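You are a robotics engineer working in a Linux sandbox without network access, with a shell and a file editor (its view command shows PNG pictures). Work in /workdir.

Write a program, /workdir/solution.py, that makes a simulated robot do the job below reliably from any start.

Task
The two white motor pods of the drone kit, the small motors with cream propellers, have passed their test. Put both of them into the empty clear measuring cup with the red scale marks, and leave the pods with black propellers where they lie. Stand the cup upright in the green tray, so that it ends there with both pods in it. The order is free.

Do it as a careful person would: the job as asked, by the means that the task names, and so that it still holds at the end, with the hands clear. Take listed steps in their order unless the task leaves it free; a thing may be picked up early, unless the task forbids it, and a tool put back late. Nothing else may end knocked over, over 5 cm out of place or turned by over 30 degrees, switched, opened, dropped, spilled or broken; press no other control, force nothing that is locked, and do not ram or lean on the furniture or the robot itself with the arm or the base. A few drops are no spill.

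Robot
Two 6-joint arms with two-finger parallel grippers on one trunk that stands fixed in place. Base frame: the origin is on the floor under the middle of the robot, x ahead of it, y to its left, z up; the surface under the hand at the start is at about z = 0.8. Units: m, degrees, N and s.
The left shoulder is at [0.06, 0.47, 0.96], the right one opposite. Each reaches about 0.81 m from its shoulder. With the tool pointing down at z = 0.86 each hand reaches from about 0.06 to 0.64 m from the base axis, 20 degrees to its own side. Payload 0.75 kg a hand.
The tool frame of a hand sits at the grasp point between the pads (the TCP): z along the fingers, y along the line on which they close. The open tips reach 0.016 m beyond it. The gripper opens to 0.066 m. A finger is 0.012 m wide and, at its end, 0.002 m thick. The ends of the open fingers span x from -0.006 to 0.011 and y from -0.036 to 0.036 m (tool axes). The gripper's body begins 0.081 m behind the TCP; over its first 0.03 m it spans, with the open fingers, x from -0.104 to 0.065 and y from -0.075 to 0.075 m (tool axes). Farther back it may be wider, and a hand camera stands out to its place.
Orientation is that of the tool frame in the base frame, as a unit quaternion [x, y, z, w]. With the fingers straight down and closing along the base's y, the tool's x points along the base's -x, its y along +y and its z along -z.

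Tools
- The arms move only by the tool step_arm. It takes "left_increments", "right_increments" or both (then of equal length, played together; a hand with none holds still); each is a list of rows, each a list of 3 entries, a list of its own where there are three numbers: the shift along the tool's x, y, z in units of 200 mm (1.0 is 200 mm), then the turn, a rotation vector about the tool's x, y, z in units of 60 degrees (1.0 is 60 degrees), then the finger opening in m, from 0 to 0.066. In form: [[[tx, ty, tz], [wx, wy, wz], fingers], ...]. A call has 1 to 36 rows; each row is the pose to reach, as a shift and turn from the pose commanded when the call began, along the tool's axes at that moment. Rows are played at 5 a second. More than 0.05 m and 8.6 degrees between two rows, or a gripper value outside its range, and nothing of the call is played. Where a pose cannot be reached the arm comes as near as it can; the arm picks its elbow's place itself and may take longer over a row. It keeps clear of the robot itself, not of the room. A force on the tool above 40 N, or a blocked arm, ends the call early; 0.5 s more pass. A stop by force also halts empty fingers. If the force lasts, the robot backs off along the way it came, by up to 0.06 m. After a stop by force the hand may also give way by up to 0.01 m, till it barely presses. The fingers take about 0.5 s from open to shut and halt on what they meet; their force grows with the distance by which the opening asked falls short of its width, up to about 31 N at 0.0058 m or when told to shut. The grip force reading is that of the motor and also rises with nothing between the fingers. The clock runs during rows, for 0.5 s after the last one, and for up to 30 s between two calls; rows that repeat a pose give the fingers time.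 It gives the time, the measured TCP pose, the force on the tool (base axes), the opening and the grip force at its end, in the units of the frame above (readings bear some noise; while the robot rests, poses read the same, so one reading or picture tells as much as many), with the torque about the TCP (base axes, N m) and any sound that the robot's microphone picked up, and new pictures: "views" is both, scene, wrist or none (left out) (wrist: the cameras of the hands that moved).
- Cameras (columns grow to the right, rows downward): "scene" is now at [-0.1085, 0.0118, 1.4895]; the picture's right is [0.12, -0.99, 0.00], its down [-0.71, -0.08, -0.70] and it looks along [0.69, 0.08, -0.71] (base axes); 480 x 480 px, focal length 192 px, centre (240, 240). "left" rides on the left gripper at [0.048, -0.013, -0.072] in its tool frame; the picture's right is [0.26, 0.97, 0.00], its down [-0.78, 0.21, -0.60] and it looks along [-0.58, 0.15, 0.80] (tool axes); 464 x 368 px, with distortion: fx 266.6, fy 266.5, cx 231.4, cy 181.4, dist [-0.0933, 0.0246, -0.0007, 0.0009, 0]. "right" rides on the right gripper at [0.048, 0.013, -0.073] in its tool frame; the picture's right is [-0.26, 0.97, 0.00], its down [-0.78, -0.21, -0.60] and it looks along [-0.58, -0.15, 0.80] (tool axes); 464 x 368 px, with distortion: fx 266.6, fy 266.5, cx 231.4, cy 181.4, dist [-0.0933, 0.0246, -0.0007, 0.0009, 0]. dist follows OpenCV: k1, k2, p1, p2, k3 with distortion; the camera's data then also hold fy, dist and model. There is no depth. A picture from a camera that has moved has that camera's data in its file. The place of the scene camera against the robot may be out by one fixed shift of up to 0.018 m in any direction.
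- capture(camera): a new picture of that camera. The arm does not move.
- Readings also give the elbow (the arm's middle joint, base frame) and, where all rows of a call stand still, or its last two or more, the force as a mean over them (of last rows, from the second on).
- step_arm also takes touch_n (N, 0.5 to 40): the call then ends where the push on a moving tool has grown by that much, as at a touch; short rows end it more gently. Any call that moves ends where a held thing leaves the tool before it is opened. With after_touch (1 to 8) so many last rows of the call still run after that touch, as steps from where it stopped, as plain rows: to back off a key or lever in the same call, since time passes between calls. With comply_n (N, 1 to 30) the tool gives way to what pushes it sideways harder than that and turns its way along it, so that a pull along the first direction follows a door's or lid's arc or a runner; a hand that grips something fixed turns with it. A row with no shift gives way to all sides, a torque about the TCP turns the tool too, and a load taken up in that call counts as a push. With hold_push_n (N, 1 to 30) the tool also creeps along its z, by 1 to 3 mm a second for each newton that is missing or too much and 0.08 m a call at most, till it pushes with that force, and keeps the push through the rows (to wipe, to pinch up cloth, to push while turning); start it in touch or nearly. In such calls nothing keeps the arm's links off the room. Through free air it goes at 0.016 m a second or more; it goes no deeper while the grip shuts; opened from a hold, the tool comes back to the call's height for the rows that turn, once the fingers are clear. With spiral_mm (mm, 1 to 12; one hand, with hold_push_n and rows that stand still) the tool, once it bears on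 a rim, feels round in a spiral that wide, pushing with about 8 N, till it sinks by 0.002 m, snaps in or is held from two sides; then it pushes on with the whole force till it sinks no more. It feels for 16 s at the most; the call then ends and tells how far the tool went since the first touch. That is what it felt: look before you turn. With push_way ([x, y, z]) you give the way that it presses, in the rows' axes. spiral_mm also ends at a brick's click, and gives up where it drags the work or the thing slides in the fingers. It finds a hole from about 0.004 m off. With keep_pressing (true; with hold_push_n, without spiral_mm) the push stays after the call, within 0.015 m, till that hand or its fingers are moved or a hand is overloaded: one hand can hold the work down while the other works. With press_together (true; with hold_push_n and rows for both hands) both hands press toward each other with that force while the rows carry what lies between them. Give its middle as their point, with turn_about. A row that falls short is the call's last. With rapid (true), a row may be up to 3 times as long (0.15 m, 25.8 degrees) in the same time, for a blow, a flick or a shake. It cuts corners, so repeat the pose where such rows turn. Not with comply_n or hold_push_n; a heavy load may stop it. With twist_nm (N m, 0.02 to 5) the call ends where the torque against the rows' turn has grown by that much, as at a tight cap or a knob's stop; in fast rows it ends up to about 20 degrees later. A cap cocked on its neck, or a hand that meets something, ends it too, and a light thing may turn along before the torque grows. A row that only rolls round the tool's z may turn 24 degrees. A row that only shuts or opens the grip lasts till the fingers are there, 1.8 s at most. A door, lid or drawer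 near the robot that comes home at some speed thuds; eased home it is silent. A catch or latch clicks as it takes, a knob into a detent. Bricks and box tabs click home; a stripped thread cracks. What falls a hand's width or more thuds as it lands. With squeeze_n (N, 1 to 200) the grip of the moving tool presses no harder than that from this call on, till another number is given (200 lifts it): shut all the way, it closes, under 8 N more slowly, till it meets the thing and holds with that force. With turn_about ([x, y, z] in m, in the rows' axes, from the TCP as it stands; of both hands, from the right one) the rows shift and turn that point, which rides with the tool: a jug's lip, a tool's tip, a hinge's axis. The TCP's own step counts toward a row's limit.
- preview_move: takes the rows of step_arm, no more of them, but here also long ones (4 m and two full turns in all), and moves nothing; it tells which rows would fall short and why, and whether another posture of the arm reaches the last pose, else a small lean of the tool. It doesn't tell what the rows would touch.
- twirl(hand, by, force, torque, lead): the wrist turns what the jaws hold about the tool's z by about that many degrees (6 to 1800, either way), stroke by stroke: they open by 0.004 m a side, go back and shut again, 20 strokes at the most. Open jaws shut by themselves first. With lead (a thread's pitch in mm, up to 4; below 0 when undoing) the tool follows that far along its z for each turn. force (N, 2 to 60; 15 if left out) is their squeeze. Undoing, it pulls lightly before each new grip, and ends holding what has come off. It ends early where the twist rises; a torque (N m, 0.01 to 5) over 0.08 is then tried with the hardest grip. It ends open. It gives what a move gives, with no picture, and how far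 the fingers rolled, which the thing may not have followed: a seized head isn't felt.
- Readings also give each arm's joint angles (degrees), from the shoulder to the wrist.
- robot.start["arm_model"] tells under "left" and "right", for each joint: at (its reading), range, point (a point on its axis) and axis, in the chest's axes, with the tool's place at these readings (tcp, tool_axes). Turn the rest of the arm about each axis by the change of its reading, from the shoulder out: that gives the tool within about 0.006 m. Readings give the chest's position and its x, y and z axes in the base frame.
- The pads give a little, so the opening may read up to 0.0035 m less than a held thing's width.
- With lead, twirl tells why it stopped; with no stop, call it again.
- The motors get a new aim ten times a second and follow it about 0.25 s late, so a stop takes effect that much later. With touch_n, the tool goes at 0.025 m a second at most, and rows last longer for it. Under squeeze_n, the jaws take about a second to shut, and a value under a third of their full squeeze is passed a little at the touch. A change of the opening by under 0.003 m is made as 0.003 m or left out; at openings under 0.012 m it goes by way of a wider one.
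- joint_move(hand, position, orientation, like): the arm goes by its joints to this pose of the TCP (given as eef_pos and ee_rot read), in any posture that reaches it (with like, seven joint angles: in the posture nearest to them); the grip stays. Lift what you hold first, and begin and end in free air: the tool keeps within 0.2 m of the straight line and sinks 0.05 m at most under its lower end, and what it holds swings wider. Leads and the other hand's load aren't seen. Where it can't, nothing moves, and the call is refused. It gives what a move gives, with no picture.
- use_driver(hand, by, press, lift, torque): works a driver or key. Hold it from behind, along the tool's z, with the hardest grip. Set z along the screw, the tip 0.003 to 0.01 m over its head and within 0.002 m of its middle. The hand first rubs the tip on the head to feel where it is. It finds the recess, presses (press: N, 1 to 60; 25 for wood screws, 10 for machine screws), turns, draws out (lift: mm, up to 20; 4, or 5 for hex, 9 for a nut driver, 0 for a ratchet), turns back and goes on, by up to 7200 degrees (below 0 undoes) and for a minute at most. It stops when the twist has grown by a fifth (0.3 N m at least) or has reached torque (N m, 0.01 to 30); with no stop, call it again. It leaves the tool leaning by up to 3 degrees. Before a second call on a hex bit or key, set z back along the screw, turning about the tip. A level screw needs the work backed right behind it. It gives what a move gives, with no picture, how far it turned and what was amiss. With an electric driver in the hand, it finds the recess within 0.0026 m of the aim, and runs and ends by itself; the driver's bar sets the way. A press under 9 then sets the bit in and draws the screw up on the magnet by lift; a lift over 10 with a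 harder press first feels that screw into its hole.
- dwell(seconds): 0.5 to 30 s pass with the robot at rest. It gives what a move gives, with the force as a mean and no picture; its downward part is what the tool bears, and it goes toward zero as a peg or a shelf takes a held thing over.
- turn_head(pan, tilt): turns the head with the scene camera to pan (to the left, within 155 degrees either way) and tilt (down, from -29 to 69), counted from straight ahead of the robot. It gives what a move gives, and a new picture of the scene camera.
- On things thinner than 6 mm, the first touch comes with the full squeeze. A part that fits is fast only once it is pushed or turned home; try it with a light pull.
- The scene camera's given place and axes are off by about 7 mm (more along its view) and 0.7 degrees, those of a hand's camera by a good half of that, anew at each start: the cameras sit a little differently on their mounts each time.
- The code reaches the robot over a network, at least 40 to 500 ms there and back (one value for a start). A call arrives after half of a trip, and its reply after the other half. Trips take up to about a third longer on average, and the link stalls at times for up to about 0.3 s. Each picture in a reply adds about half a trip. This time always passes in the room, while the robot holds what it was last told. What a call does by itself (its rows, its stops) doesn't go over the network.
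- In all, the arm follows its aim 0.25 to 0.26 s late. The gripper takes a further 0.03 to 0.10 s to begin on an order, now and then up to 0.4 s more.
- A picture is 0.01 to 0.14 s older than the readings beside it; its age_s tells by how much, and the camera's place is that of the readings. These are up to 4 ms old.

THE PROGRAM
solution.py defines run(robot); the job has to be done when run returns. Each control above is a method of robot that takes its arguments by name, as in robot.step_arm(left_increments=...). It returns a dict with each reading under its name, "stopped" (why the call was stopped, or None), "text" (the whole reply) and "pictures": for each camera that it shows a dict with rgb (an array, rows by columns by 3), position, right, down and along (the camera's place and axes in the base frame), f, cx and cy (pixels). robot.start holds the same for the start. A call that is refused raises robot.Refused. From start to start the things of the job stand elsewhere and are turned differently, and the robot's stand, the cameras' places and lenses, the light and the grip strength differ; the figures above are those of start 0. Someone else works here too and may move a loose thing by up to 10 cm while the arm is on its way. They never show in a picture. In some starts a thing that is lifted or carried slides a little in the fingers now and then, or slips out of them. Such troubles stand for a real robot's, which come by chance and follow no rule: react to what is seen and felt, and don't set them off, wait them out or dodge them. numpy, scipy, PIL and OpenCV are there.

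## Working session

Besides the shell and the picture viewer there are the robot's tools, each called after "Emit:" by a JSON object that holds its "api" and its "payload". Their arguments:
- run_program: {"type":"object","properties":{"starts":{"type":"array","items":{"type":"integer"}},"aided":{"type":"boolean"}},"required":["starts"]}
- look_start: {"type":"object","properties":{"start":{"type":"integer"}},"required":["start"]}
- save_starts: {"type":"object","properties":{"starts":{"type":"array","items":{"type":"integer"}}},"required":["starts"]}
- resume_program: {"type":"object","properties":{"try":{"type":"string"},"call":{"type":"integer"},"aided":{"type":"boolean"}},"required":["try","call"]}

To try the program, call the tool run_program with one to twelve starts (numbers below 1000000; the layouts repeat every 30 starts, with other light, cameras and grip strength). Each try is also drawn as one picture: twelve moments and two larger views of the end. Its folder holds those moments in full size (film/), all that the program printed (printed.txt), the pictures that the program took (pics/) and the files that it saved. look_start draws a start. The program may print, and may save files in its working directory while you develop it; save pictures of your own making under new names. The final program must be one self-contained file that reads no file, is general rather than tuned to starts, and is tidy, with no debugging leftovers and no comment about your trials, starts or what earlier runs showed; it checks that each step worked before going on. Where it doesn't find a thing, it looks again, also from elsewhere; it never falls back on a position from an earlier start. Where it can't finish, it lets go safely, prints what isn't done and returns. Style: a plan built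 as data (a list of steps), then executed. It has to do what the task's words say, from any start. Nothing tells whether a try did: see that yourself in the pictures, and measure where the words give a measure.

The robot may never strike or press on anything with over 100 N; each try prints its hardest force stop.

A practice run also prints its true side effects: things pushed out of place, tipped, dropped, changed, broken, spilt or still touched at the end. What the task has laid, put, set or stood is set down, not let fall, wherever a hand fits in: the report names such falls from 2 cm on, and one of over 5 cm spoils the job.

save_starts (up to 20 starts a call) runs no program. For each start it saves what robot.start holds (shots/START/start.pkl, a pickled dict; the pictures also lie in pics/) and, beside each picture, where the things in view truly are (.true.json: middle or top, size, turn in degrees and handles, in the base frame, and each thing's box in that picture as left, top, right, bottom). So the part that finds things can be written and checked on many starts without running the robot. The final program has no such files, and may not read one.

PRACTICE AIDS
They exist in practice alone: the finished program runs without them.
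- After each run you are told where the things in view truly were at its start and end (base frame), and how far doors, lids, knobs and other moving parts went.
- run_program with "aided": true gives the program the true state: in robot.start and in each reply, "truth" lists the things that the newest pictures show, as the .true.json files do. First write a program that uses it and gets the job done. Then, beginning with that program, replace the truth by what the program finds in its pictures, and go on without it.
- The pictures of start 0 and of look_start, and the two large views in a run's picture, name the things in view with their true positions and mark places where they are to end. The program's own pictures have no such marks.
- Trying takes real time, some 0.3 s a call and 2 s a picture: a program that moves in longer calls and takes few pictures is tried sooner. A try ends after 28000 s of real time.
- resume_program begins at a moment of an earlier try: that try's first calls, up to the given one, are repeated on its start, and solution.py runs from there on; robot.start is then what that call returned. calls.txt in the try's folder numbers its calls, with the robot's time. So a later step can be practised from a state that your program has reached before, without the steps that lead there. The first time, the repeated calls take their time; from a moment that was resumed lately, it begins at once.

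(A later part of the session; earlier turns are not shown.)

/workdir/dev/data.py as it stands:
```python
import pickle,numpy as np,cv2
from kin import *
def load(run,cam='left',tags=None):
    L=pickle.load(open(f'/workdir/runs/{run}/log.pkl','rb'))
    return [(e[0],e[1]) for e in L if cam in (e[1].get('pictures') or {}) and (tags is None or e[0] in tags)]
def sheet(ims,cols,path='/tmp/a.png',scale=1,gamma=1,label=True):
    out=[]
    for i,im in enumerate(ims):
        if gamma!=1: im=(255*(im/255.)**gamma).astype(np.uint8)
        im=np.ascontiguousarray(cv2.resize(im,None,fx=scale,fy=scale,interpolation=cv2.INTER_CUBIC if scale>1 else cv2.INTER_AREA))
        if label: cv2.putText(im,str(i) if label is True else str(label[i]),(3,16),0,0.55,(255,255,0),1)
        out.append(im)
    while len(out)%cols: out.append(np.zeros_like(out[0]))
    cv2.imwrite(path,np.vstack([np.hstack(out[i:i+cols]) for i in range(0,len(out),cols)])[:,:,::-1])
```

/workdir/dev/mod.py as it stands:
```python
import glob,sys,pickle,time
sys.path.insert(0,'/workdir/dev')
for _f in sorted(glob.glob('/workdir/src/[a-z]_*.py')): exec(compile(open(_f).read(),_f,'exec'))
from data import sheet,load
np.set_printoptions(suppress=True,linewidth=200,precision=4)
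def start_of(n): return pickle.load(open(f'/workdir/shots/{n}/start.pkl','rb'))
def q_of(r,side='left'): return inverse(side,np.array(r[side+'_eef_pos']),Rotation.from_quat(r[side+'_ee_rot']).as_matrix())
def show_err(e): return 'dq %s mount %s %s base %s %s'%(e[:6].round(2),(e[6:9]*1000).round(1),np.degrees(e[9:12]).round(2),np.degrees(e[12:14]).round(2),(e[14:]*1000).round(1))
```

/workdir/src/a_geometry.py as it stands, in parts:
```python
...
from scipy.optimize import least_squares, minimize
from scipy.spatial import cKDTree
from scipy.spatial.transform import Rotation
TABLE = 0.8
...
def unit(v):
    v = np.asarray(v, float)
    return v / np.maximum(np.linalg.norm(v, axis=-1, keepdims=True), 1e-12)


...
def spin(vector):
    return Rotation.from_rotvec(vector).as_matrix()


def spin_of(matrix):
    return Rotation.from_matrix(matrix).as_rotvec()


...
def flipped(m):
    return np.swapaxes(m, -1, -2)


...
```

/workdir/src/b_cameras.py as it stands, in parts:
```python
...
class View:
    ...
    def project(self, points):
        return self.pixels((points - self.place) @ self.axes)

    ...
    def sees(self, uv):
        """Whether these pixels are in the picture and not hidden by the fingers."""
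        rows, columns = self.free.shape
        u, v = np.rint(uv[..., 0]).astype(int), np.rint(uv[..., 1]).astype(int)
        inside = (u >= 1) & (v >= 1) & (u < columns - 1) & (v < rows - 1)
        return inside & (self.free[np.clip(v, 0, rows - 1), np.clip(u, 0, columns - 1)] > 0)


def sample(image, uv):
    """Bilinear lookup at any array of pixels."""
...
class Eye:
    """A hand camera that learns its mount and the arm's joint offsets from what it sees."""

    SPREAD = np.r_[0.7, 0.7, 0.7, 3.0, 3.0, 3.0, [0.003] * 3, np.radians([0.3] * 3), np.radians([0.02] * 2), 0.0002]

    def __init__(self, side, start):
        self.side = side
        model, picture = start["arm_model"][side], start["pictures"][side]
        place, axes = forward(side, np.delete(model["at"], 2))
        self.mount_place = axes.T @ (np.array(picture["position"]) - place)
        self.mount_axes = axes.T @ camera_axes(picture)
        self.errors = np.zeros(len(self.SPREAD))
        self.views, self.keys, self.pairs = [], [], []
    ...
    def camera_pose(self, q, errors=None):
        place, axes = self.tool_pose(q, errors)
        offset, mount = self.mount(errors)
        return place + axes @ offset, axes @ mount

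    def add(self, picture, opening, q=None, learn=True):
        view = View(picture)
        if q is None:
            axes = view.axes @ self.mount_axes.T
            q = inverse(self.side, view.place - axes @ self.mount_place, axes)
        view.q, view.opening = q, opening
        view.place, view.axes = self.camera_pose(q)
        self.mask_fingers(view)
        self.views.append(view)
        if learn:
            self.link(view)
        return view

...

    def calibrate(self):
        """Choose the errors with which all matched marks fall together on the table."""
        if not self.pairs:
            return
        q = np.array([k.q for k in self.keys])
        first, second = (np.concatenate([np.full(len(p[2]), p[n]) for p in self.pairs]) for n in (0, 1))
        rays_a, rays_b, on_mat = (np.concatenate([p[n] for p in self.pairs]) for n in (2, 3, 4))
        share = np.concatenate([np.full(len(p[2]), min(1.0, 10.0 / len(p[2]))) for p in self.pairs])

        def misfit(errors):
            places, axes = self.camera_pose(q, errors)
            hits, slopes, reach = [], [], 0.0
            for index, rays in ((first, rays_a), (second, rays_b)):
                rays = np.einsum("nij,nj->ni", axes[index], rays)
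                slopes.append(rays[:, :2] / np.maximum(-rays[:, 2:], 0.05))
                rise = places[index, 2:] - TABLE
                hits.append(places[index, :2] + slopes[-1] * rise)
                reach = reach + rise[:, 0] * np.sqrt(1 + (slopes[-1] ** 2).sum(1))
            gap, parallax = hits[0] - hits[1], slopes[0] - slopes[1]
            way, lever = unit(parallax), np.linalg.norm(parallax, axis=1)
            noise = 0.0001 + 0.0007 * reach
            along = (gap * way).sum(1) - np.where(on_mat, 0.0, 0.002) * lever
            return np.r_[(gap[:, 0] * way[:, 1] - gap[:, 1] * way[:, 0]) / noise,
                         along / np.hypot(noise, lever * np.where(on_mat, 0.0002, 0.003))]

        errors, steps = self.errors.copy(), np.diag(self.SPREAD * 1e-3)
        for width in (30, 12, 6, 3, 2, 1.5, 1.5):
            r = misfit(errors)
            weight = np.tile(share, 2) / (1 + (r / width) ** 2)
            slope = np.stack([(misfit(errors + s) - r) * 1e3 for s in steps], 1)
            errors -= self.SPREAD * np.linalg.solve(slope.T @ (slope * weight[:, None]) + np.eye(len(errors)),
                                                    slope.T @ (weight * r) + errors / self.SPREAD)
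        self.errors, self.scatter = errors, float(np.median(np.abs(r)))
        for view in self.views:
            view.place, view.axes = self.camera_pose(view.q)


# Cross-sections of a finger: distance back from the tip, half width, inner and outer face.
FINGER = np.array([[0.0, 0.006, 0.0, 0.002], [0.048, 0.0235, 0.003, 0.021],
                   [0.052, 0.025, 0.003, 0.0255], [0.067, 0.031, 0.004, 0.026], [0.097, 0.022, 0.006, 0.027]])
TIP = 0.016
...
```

```bash
cd /workdir/src && python3 - <<'EOF'
s=open('b_cameras.py').read()
a=s.index('    def calibrate(self):'); b=s.index('# Cross-sections')
s=s[:a]+'''    def calibrate(self):
        """Choose the errors, and a small correction for each view, with which matched marks fall together."""
        if not self.pairs:
            return
        q = np.array([k.q for k in self.keys])
        ends = [np.concatenate([np.full(len(p[2]), p[n]) for p in self.pairs]) for n in (0, 1)]
        rays = [np.concatenate([p[n] for p in self.pairs]) for n in (2, 3)]
        on_mat = np.concatenate([p[4] for p in self.pairs])
        share = np.concatenate([np.full(len(p[2]), min(1.0, 15.0 / len(p[2]))) for p in self.pairs])

        def landing(places, axes, end):
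            ray = np.einsum("nij,nj->ni", axes[ends[end]], rays[end])
            slope, rise = ray[:, :2] / np.maximum(-ray[:, 2:], 0.05), places[ends[end], 2:] - TABLE
            return places[ends[end], :2] + slope * rise, slope, rise[:, 0] * np.sqrt(1 + (slope ** 2).sum(1))

        def misfit(a, b):
            gap, parallax = a[0] - b[0], a[1] - b[1]
            way, lever = unit(parallax), np.linalg.norm(parallax, axis=1)
            noise = 0.00005 + 0.0006 * (a[2] + b[2])
            along = (gap * way).sum(1) - np.where(on_mat, 0.0, 0.002) * lever
            return np.r_[(gap[:, 0] * way[:, 1] - gap[:, 1] * way[:, 0]) / noise,
                         along / np.hypot(noise, lever * np.where(on_mat, 0.0002, 0.003))]

        def shifted(pose, by):
            return pose[0] + by[..., :3], spin(by[..., 3:]) @ pose[1]

        errors, own = self.errors.copy(), np.array([k.correction for k in self.keys])
        rows = np.arange(2 * len(share))
        for width in (30, 10, 4, 2, 1.5, 1.5) if len(self.keys) < 6 else (6, 2, 1.5):
            modelled = self.camera_pose(q, errors)
            pose = shifted(modelled, own)
            a, b = landing(*pose, 0), landing(*pose, 1)
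            r = misfit(a, b)
            weight = np.tile(share, 2) / (1 + (r / width) ** 2)
            slope = 0
            for n, nudge in enumerate(np.eye(6) * 1e-6):
                near = shifted(pose, nudge)
                for end, changed in enumerate((misfit(landing(*near, 0), b), misfit(a, landing(*near, 1)))):
                    slope = slope + coo_matrix(((changed - r) * 1e6, (rows, 6 * np.tile(ends[end], 2) + n)),
                                               shape=(len(r), own.size)).tocsr()
            chain = []
            for nudge in np.diag(self.SPREAD * 1e-3):
                near = self.camera_pose(q, errors + nudge)
                chain.append(np.c_[near[0] - modelled[0], spin_of(near[1] @ flipped(modelled[1]))].ravel() * 1e3)
            chain = np.c_[np.array(chain).T, np.diag(np.tile(self.WOBBLE, len(q)))]
            normal = chain.T @ (slope.T @ slope.multiply(weight[:, None])).toarray() @ chain
            scaled = np.r_[errors / self.SPREAD, (own / self.WOBBLE).ravel()]
            scaled -= np.linalg.solve(normal + np.eye(len(scaled)), chain.T @ (slope.T @ (weight * r)) + scaled)
            errors, own = scaled[:len(errors)] * self.SPREAD, scaled[len(errors):].reshape(-1, 6) * self.WOBBLE
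        self.errors, self.scatter = errors, float(np.median(np.abs(r)))
        for view, correction in zip(self.keys, own):
            view.correction = correction
        for view in self.views:
            view.place, view.axes = shifted(self.camera_pose(view.q), view.correction)


'''+s[b:]
s=s.replace("        view.q, view.opening = q, opening\n","        view.q, view.opening, view.correction = q, opening, np.zeros(6)\n")
s=s.replace("np.radians([0.02] * 2), 0.0002]\n","np.radians([0.3] * 2), 0.002]\n    WOBBLE = np.r_[[0.0004] * 3, np.radians([0.08] * 3)]\n")
open('b_cameras.py','w').write(s)
s=open('a_geometry.py').read()
s=s.replace("from scipy.spatial import cKDTree","from scipy.sparse import coo_matrix\nfrom scipy.spatial import cKDTree")
open('a_geometry.py','w').write(s)
EOF
cd ../dev; cat > t1.py <<'EOF'
from mod import *
for n in (7,4):
    D=load(f'007_start{n}',tags=['pods','cup']); E=Eye('left',start_of(n)); t=time.time()
    for k,(tag,r) in enumerate(D):
        E.add(r['pictures']['left'],0.066)
        if k in (3,8): E.calibrate()
    for k in range(3): E.calibrate()
    print('time',time.time()-t,len(E.pairs))
    print(n,round(E.scatter,3),show_err(E.errors)); c=np.array([v.correction for v in E.keys]); print(c[:,:3].std(0)*1000,np.degrees(c[:,3:].std(0)))
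    if n==4: print((c[:,:3]*1000).round(1).T)
    pickle.dump(E,open(f'/tmp/eye{n}.pkl','wb'))
EOF
python3 t1.py
```

```text
time 10.34228253364563 245
7 0.564 dq [ 0.   -0.16  0.17 -0.48 -1.69 -3.68] mount [-4.5 -1.9  3. ] [-0.3  -0.39  0.06] base [0.01 0.69] [2.3]
[0.2034 0.2128 0.2106] [0.0343 0.065  0.0373]
time 7.328274965286255 179
4 0.561 dq [-0.    0.98 -0.23  4.21 -1.54 -1.27] mount [-0.8 -1.1  0.5] [ 0.38 -0.39  0.02] base [-0.44 -0.54] [0.6]
[0.518  0.3761 0.9071] [0.103  0.1498 0.0692]
[[ 0.5 -0.7 -0.6 -2.4 -0.4  0.3  0.1  0.2  0.1  0.4  0.1 -0.   0.3 -0.   0.4  0.1 -0.2  0.1 -0.2  0.2  0.2  0.2  0.4  0.3 -0.2 -0.2  0.1 -0.   0.2 -0.   0.3  0.2]
 [-0.8 -0.2 -0.   1.7  0.1 -0.3 -0.4  0.1  0.3 -0.   0.2 -0.1 -0.2  0.1  0.3  0.2 -0.1  0.2  0.  -0.2 -0.2 -0.3 -0.3 -0.  -0.  -0.2  0.  -0.1  0.2 -0.  -0.1  0. ]
 [ 2.2 -0.1 -0.2 -4.2  0.1  0.6  0.4  0.1  0.  -0.   0.1  0.2  0.3  0.1  1.1 -0.1 -0.2  0.2  0.3  0.1 -0.3 -0.1  0.4 -0.1 -0.3  0.5  0.2 -0.5 -0.2 -0.2  0.2 -0.5]]
```

```bash
cd /workdir/dev; cat > podfit.py <<'EOF'
from mod import *
E=pickle.load(open('/tmp/eye7.pkl','rb')); V=[v for k,v in enumerate(E.views[:28]) if k not in (0,24,13,27,9)]
def darkmap(v):
    g=v.rgb.astype(np.float32); L=np.log(g[...,2]*0.6+g[...,1]*0.4+8)
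    bg=cv2.morphologyEx(cv2.GaussianBlur(L,(0,0),1),cv2.MORPH_CLOSE,np.ones((15,15)))
    return np.clip(bg-L,0,0.8)
DM=[darkmap(v) for v in V]
g=[np.arange(0.545,0.685,0.0007),np.arange(0.08,0.21,0.0007),np.arange(0.8,0.852,0.0007)]
P=np.stack(np.meshgrid(*g,indexing='ij'),-1).astype(np.float32)
S=np.zeros(P.shape[:3]); N=S.copy()
for v,d in zip(V,DM):
    uv=v.project(P); ok=v.sees(uv); S+=ok*np.minimum(sample(d,uv),0.55); N+=ok
S/=np.maximum(N,8)
pickle.dump((g,S),open('/tmp/vox.pkl','wb'))
f=lambda a: cv2.resize(np.clip((a-0.2)/0.35*255,0,255).astype(np.uint8),None,fx=4,fy=4)
top=f(S.max(2))[::-1,::-1]; side=f(S.max(0).T)[::-1,::-1]; side2=f(S.max(1))[::-1]
im=np.zeros((top.shape[0]+side.shape[0],top.shape[1]+side2.shape[1]),np.uint8); im[:top.shape[0],:top.shape[1]]=top; im[top.shape[0]:,:top.shape[1]]=side; im[:top.shape[0],top.shape[1]:]=side2
cv2.imwrite('/tmp/a.png',im)
EOF
time python3 podfit.py
```

```text
real	0m3.918s
user	0m3.177s
sys	0m1.058s
```

View /tmp/a.png

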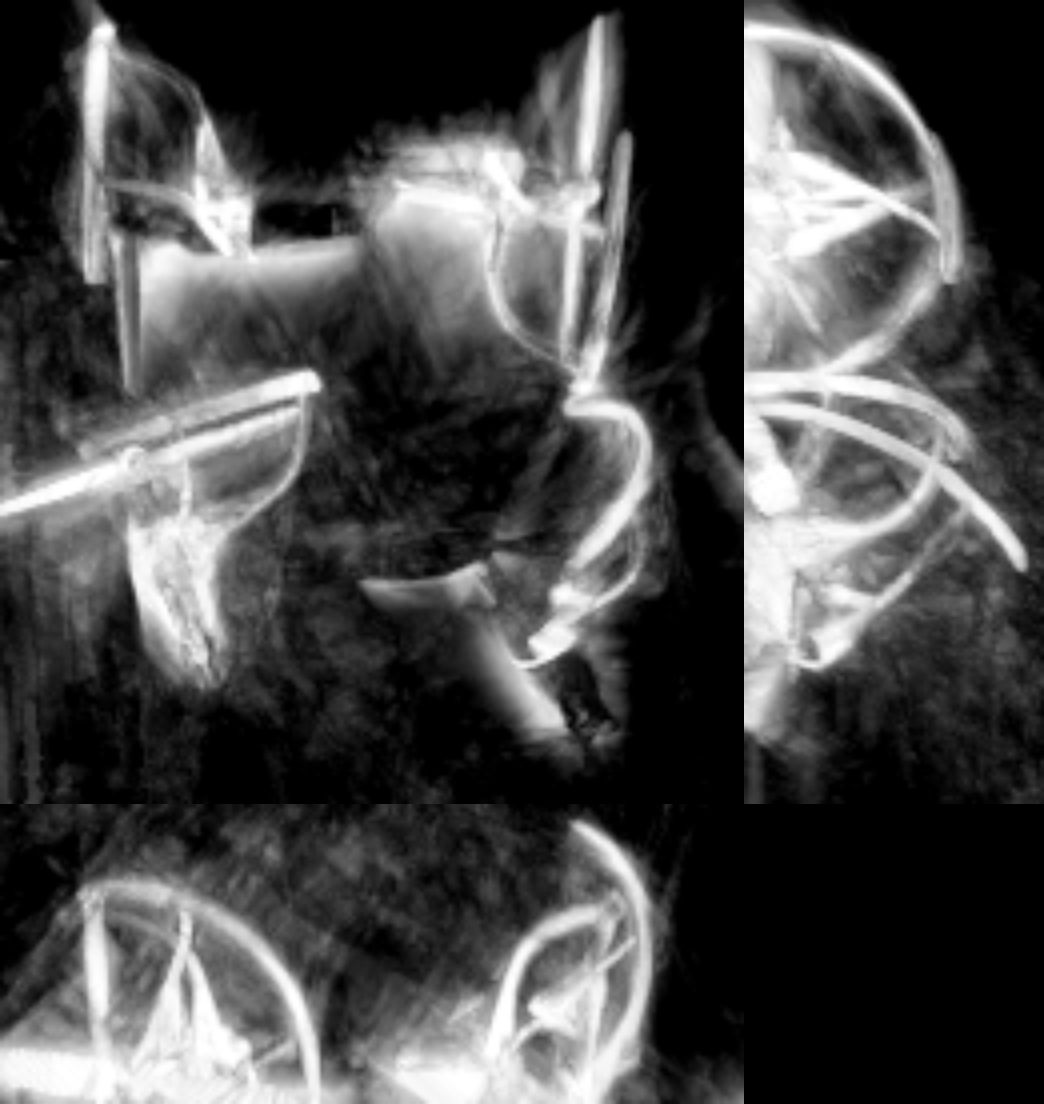

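```bash
cd /workdir/dev; cat > podfit2.py <<'EOF'
from mod import *
E=pickle.load(open('/tmp/eye7.pkl','rb')); V=[v for k,v in enumerate(E.views[:28]) if k not in (0,24,13,27,9)]
g,S=pickle.load(open('/tmp/vox.pkl','rb')); o=np.array([a[0] for a in g])
def guard(s):
    Ra,za,al,be,x0,y0,z0,x1,y1,z1,x2,y2,z2,z3=s
    a=np.radians(np.linspace(-al,al,41)); arc=np.c_[Ra*np.cos(a),Ra*np.sin(a),za+0*a]
    t=np.linspace(0,1,16)[:,None]; e=np.array([Ra*np.cos(np.radians(be)),Ra*np.sin(np.radians(be)),z3])
    st=(1-t)**3*np.array([x0,y0,z0])+3*t*(1-t)**2*np.array([x1,y1,z1])+3*t*t*(1-t)*np.array([x2,y2,z2])+t**3*e
    return np.r_[arc,st,st*[1,-1,1]]/1000
def frame(z,x):
    z=unit(z); x=unit(x-z*(z@x)); return np.stack([x,np.cross(z,x),z],1)
init=[([0.586,0.123,0.821],frame([0.77,0.47,0.43],np.array([0.44,-0.88,0.2]))),([0.643,0.186,0.805],frame([0,1,0],np.array([.6,0,.8]))),
      ([0.601,0.184,0.806],frame([0.95,0.32,-0.02],np.array([.22,-.65,.75]))),([0.649,0.106,0.805],frame([0,-1,0],np.array([-.6,0,.8])))]
s0=np.array([34.5,3,58,30, 0,5.5,-19, 15,10,-19, 28,16,-14, 2.])
def poses(x): return [(np.array(p)+x[6*k:6*k+3]/1000,spin(x[6*k+3:6*k+6]/35)@R) for k,(p,R) in enumerate(init)]
x=np.zeros(24); s=s0.copy()
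for sig in (4,2.5,1.3,0.7):
    Sg=ndimage.gaussian_filter(np.clip(S-0.3,0,1)**2,sig)
    def sc(P): return ndimage.map_coordinates(Sg,((P-o)/0.0007).T,order=1)
    for k in range(4):
        def f(y):
            xx=x.copy(); xx[6*k:6*k+6]=y; p,R=poses(xx)[k]; return -sc(guard(s)@R.T+p).mean()*100
        x[6*k:6*k+6]=minimize(f,x[6*k:6*k+6],method='Powell',bounds=[(-6,6)]*6).x if sig==4 else minimize(f,x[6*k:6*k+6],method='BFGS',options=dict(eps=0.05)).x
    if sig<4:
        W=np.array([.02,5,50,.02,50,.05,.05,.02,.02,.02,.02,.02,.02,5])*0.01
        f=lambda y: -sum(sc(guard(y[24:])@R.T+p).mean() for p,R in poses(y[:24]))*100+((y[24:]-s0)**2*W).sum()
        r=minimize(f,np.r_[x,s],method='BFGS',options=dict(eps=0.05)); x,s=r.x[:24],r.x[24:]
    print(sig,s.round(1))
PO=poses(x); pickle.dump((PO,s),open('podposes7.pkl','wb'))
for p,R in PO: print(p,R[:,2],R[:,0])
# views in the pod frame
rows=[]
for k in (0,1,2):
    p,R=PO[k]; a=[np.arange(-32,40,.5),np.arange(-36,36,.5),np.arange(-48,10,.5)]
    L=np.stack(np.meshgrid(*a,indexing='ij'),-1)/1000; P=(L@R.T+p).astype(np.float32)
    D=ndimage.map_coordinates(S,((P-o)/0.0007).transpose(3,0,1,2),order=1)
    st=[]
    for v in V:
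        uv=v.project(P); c=v.rgb.astype(np.float32); w=np.clip((c[...,1]+0.5*(c[...,1]-c[...,2])-60)/40,0,1)
        st.append(np.where(v.sees(uv),sample(w,uv),0.7))
    Wm=np.mean(st,0)*(P[...,2]>0.801)
    col=np.stack([np.clip((Wm-0.6)/0.35,0,1),np.clip((D-0.33)/0.2,0,1),0*D],-1)*255
    ims=[col.max(1).transpose(1,0,2)[::-1],col.max(0).transpose(1,0,2)[::-1],col.max(2)[::-1]]
    ims=[cv2.resize(i.astype(np.uint8),None,fx=4,fy=4) for i in ims]; G=guard(s)*1000
    for im,(u,w_) in zip(ims,[(G[:,0]+32,10-G[:,2]),(G[:,1]+36,10-G[:,2]),(G[:,1]+36,40-G[:,0])]):
        for uu,ww in zip(u,w_): cv2.circle(im,(int(uu*8+2),int(ww*8-2)),1,(255,255,255),-1)
        im[78::80,::6]=(0,120,255)
    ims[0][::6,18::80]=(0,120,255); ims[1][::6,50::80]=(0,120,255); ims[2][::6,50::80]=(0,120,255)
    rows.append(np.hstack([i[:464] for i in ims]))
cv2.imwrite('/tmp/a.png',np.vstack(rows)[:,:,::-1])
EOF
time python3 podfit2.py
```

```text
4 [ 34.5   3.   58.   30.    0.    5.5 -19.   15.   10.  -19.   28.   16.  -14.    2. ]
2.5 [ 34.1   3.1  58.   29.5  -0.    4.3 -19.9   9.9   5.  -18.5  25.1  13.5 -14.8   2.3]
1.3 [ 34.1   3.1  58.   29.5  -0.    4.3 -19.9   9.9   5.  -18.5  25.1  13.5 -14.8   2.3]
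0.7 [ 32.8   2.6  57.8  27.8  -0.1   4.2 -19.6   7.3   8.9 -17.2  25.8  14.5 -18.2   2.3]
[0.5909 0.1244 0.8187] [0.7663 0.4794 0.4277] [ 0.4348 -0.8771  0.2041]
[0.6466 0.1898 0.802 ] [ 0.034   0.9977 -0.0579] [0.6749 0.0199 0.7377]
[0.6072 0.1859 0.8034] [0.9595 0.2812 0.0168] [ 0.1783 -0.6524  0.7366]
[0.651  0.1057 0.8023] [-0.1293 -0.9889 -0.0734] [-0.6529  0.0292  0.7569]
real	0m12.302s
user	0m11.087s
sys	0m1.697s
```

View /tmp/a.png

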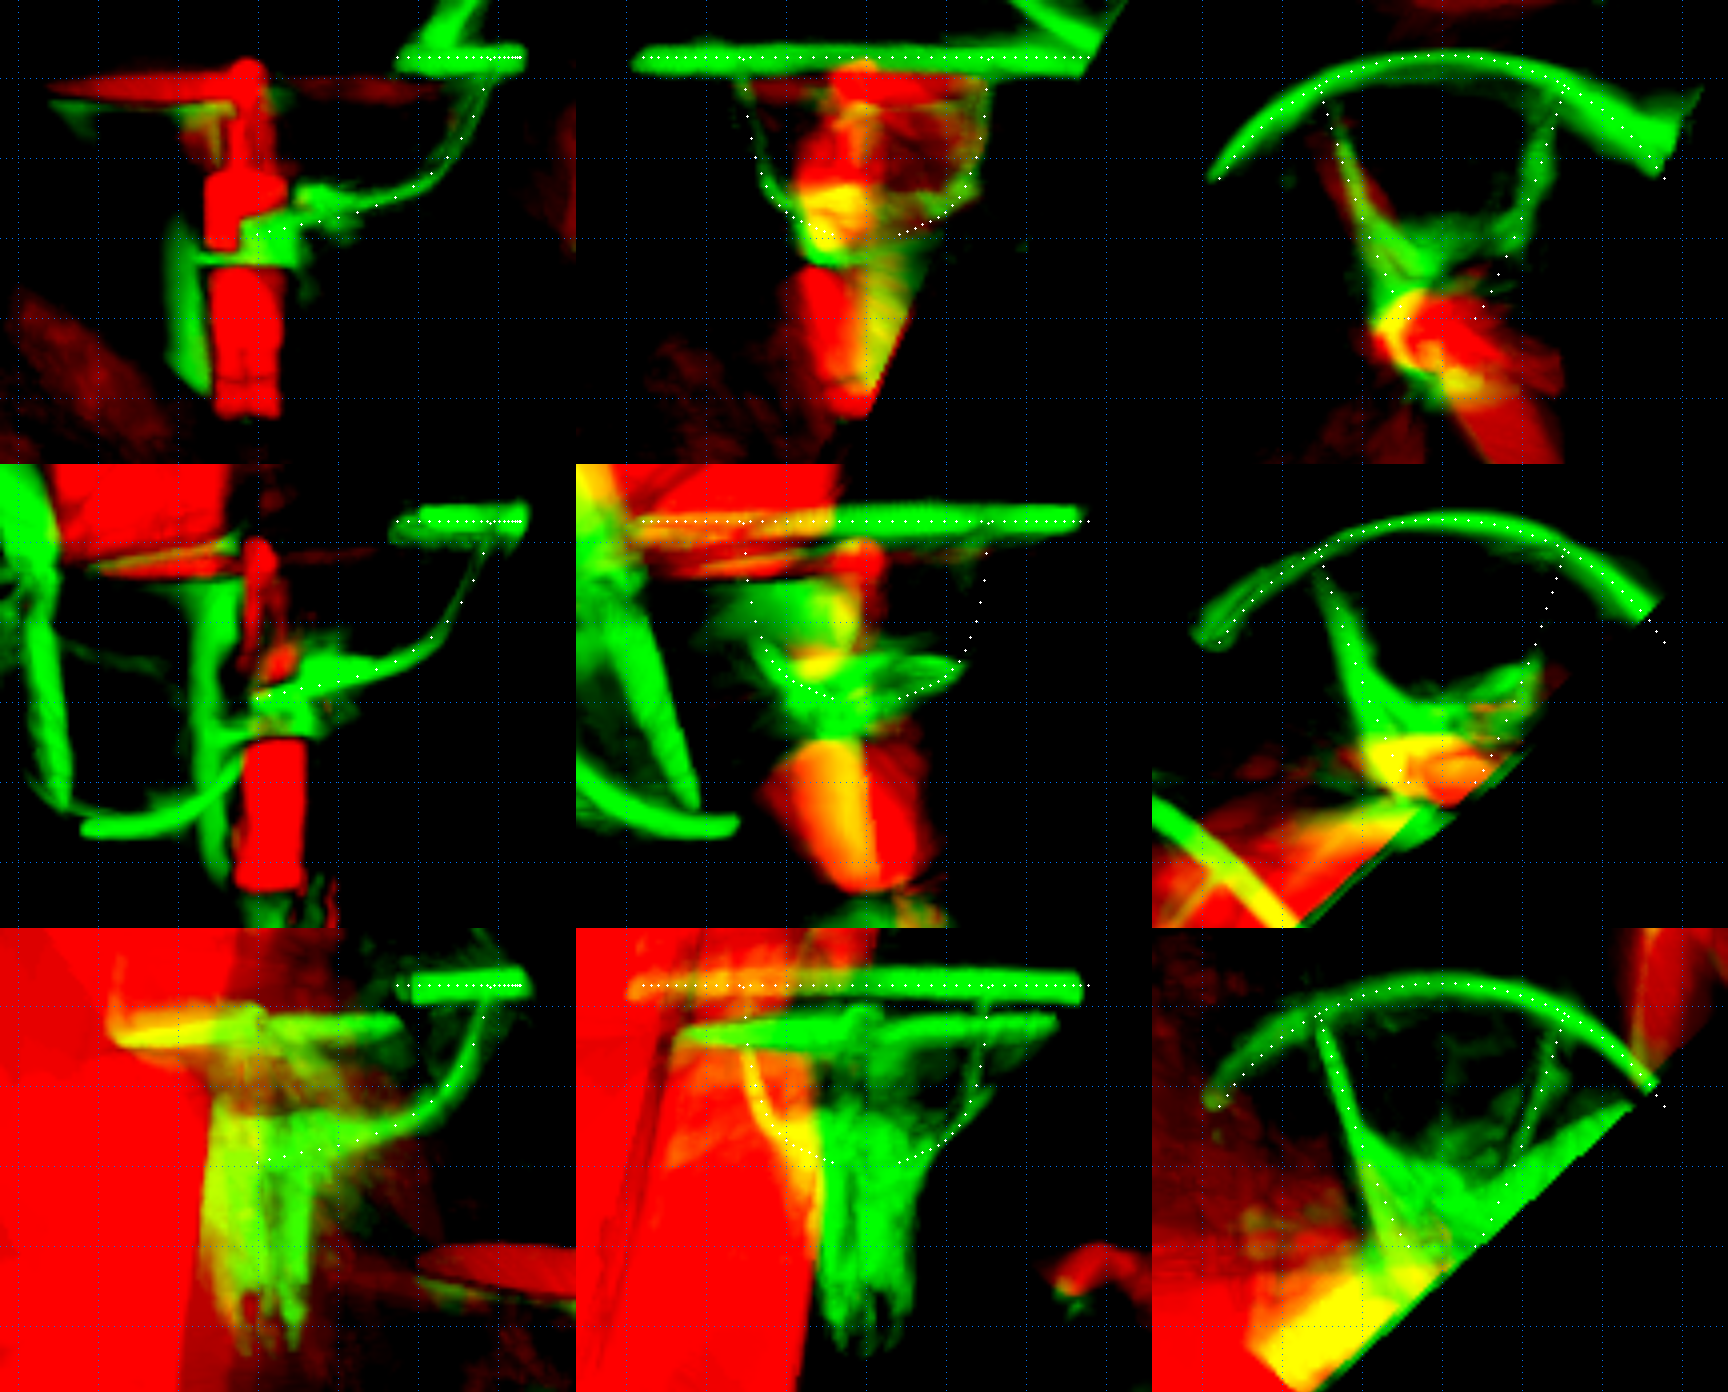

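```bash
cd /workdir; ls; ls src dev runs; cat src/a_geometry.py
```

```text
dev
pics
runs
shots
solution.py
src
start0
dev:
007_start4_ba.pkl
007_start7_ba.pkl
ba0.py
ba1.py
data.py
e2.py
e3.py
e4.py
fitk.py
geo.py
kin.py
lib0.py
lib1.py
mod.py
podA.pkl
podfit.py
podfit2.py
podposes7.pkl
t1.py
tri.py

runs:
002_start1
004_start6
005_start7
006_start7
007_start4
007_start7
008_start7

src:
a_geometry.py
b_cameras.py
import cv2
import numpy as np
from scipy import ndimage
from scipy.optimize import least_squares, minimize
from scipy.sparse import coo_matrix
from scipy.spatial import cKDTree
from scipy.spatial.transform import Rotation

TABLE = 0.8
UP = np.array([0.0, 0.0, 1.0])
SHOULDER = {"left": np.array([0.06, 0.47, 0.96]), "right": np.array([0.06, -0.47, 0.96])}
MIRROR = {"left": -1.0, "right": 1.0}
ELBOW_OFFSET, UPPER_ARM, FOREARM, HAND = 0.05955, 0.3, 0.3, 0.19973
WIDE_OPEN = 0.066


class Trouble(Exception):
    """A step of the job could not be done."""


# ---------------------------------------------------------------- geometry

def unit(v):
    v = np.asarray(v, float)
    return v / np.maximum(np.linalg.norm(v, axis=-1, keepdims=True), 1e-12)


def turn(axis, degrees):
    """Rotation matrices about base axis 0, 1 or 2; degrees may be an array."""
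    a = np.radians(np.asarray(degrees, float))
    i, j = (axis + 1) % 3, (axis + 2) % 3
    m = np.zeros(a.shape + (3, 3))
    m[..., axis, axis] = 1.0
    m[..., i, i] = m[..., j, j] = np.cos(a)
    m[..., j, i] = np.sin(a)
    m[..., i, j] = -np.sin(a)
    return m


def spin(vector):
    return Rotation.from_rotvec(vector).as_matrix()


def spin_of(matrix):
    return Rotation.from_matrix(matrix).as_rotvec()


def angle_between(a, b):
    return np.degrees(np.arccos(np.clip((np.sum(a * b, axis=(-1, -2)) - 1) / 2, -1, 1)))


def flipped(m):
    return np.swapaxes(m, -1, -2)


def tool_axes(azimuth, tilt, roll=0.0):
    """Fingers down, leaning by tilt toward azimuth, then rolled about their own axis."""
    return turn(2, azimuth) @ turn(1, 180.0 - np.asarray(tilt, float)) @ turn(2, roll)


def bearing(side, point):
    d = np.asarray(point)[:2] - SHOULDER[side][:2]
    return np.degrees(np.arctan2(d[1], d[0]))


def forward(side, q):
    """Tool place and axes for six joint angles (degrees)."""
    q, s = np.asarray(q, float), MIRROR[side]
    axes = turn(2, s * q[..., 0]) @ turn(1, q[..., 1])
    place = SHOULDER[side] + axes @ np.array([ELBOW_OFFSET, 0.0, UPPER_ARM])
    axes = axes @ turn(1, q[..., 2])
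    place = place + axes[..., 2] * FOREARM
    axes = axes @ turn(2, s * q[..., 3]) @ turn(1, q[..., 4]) @ turn(2, s * q[..., 5])
    return place + axes[..., 2] * HAND, axes


def inverse(side, place, axes):
    """Joint angles for a tool pose; out of reach the elbow comes out straight."""
    s = MIRROR[side]
    w = place - axes[..., 2] * HAND - SHOULDER[side]
    upper, lean = np.hypot(ELBOW_OFFSET, UPPER_ARM), np.arctan2(ELBOW_OFFSET, UPPER_ARM)
    waist, out = np.degrees(np.arctan2(w[..., 1], w[..., 0])), np.hypot(w[..., 0], w[..., 1])
    bend = np.arccos(np.clip((out ** 2 + w[..., 2] ** 2 - upper ** 2 - FOREARM ** 2) / (2 * upper * FOREARM), -1, 1))
    shoulder = np.arctan2(out, w[..., 2]) - np.arctan2(FOREARM * np.sin(bend), upper + FOREARM * np.cos(bend)) - lean
    shoulder, elbow = np.degrees(shoulder), np.degrees(bend + lean)
    m = flipped(turn(2, waist) @ turn(1, shoulder + elbow)) @ axes
    wrist = np.degrees([np.arctan2(m[..., 1, 2], m[..., 0, 2]), np.arccos(np.clip(m[..., 2, 2], -1, 1)),
                        np.arctan2(m[..., 2, 1], -m[..., 2, 0])])
    return np.stack([s * waist, shoulder, elbow, s * wrist[0], wrist[1], s * wrist[2]], -1)


JOINT_LOW = np.array([-120.0, -60.0, 12.0, -150.0, 4.0, -173.0])
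JOINT_HIGH = np.array([120.0, 70.0, 170.0, 150.0, 124.0, 173.0])


def joint_room(q):
    """Degrees left to the nearest joint limit or singular posture."""
    return np.minimum(q - JOINT_LOW, JOINT_HIGH - q).min(-1)
```

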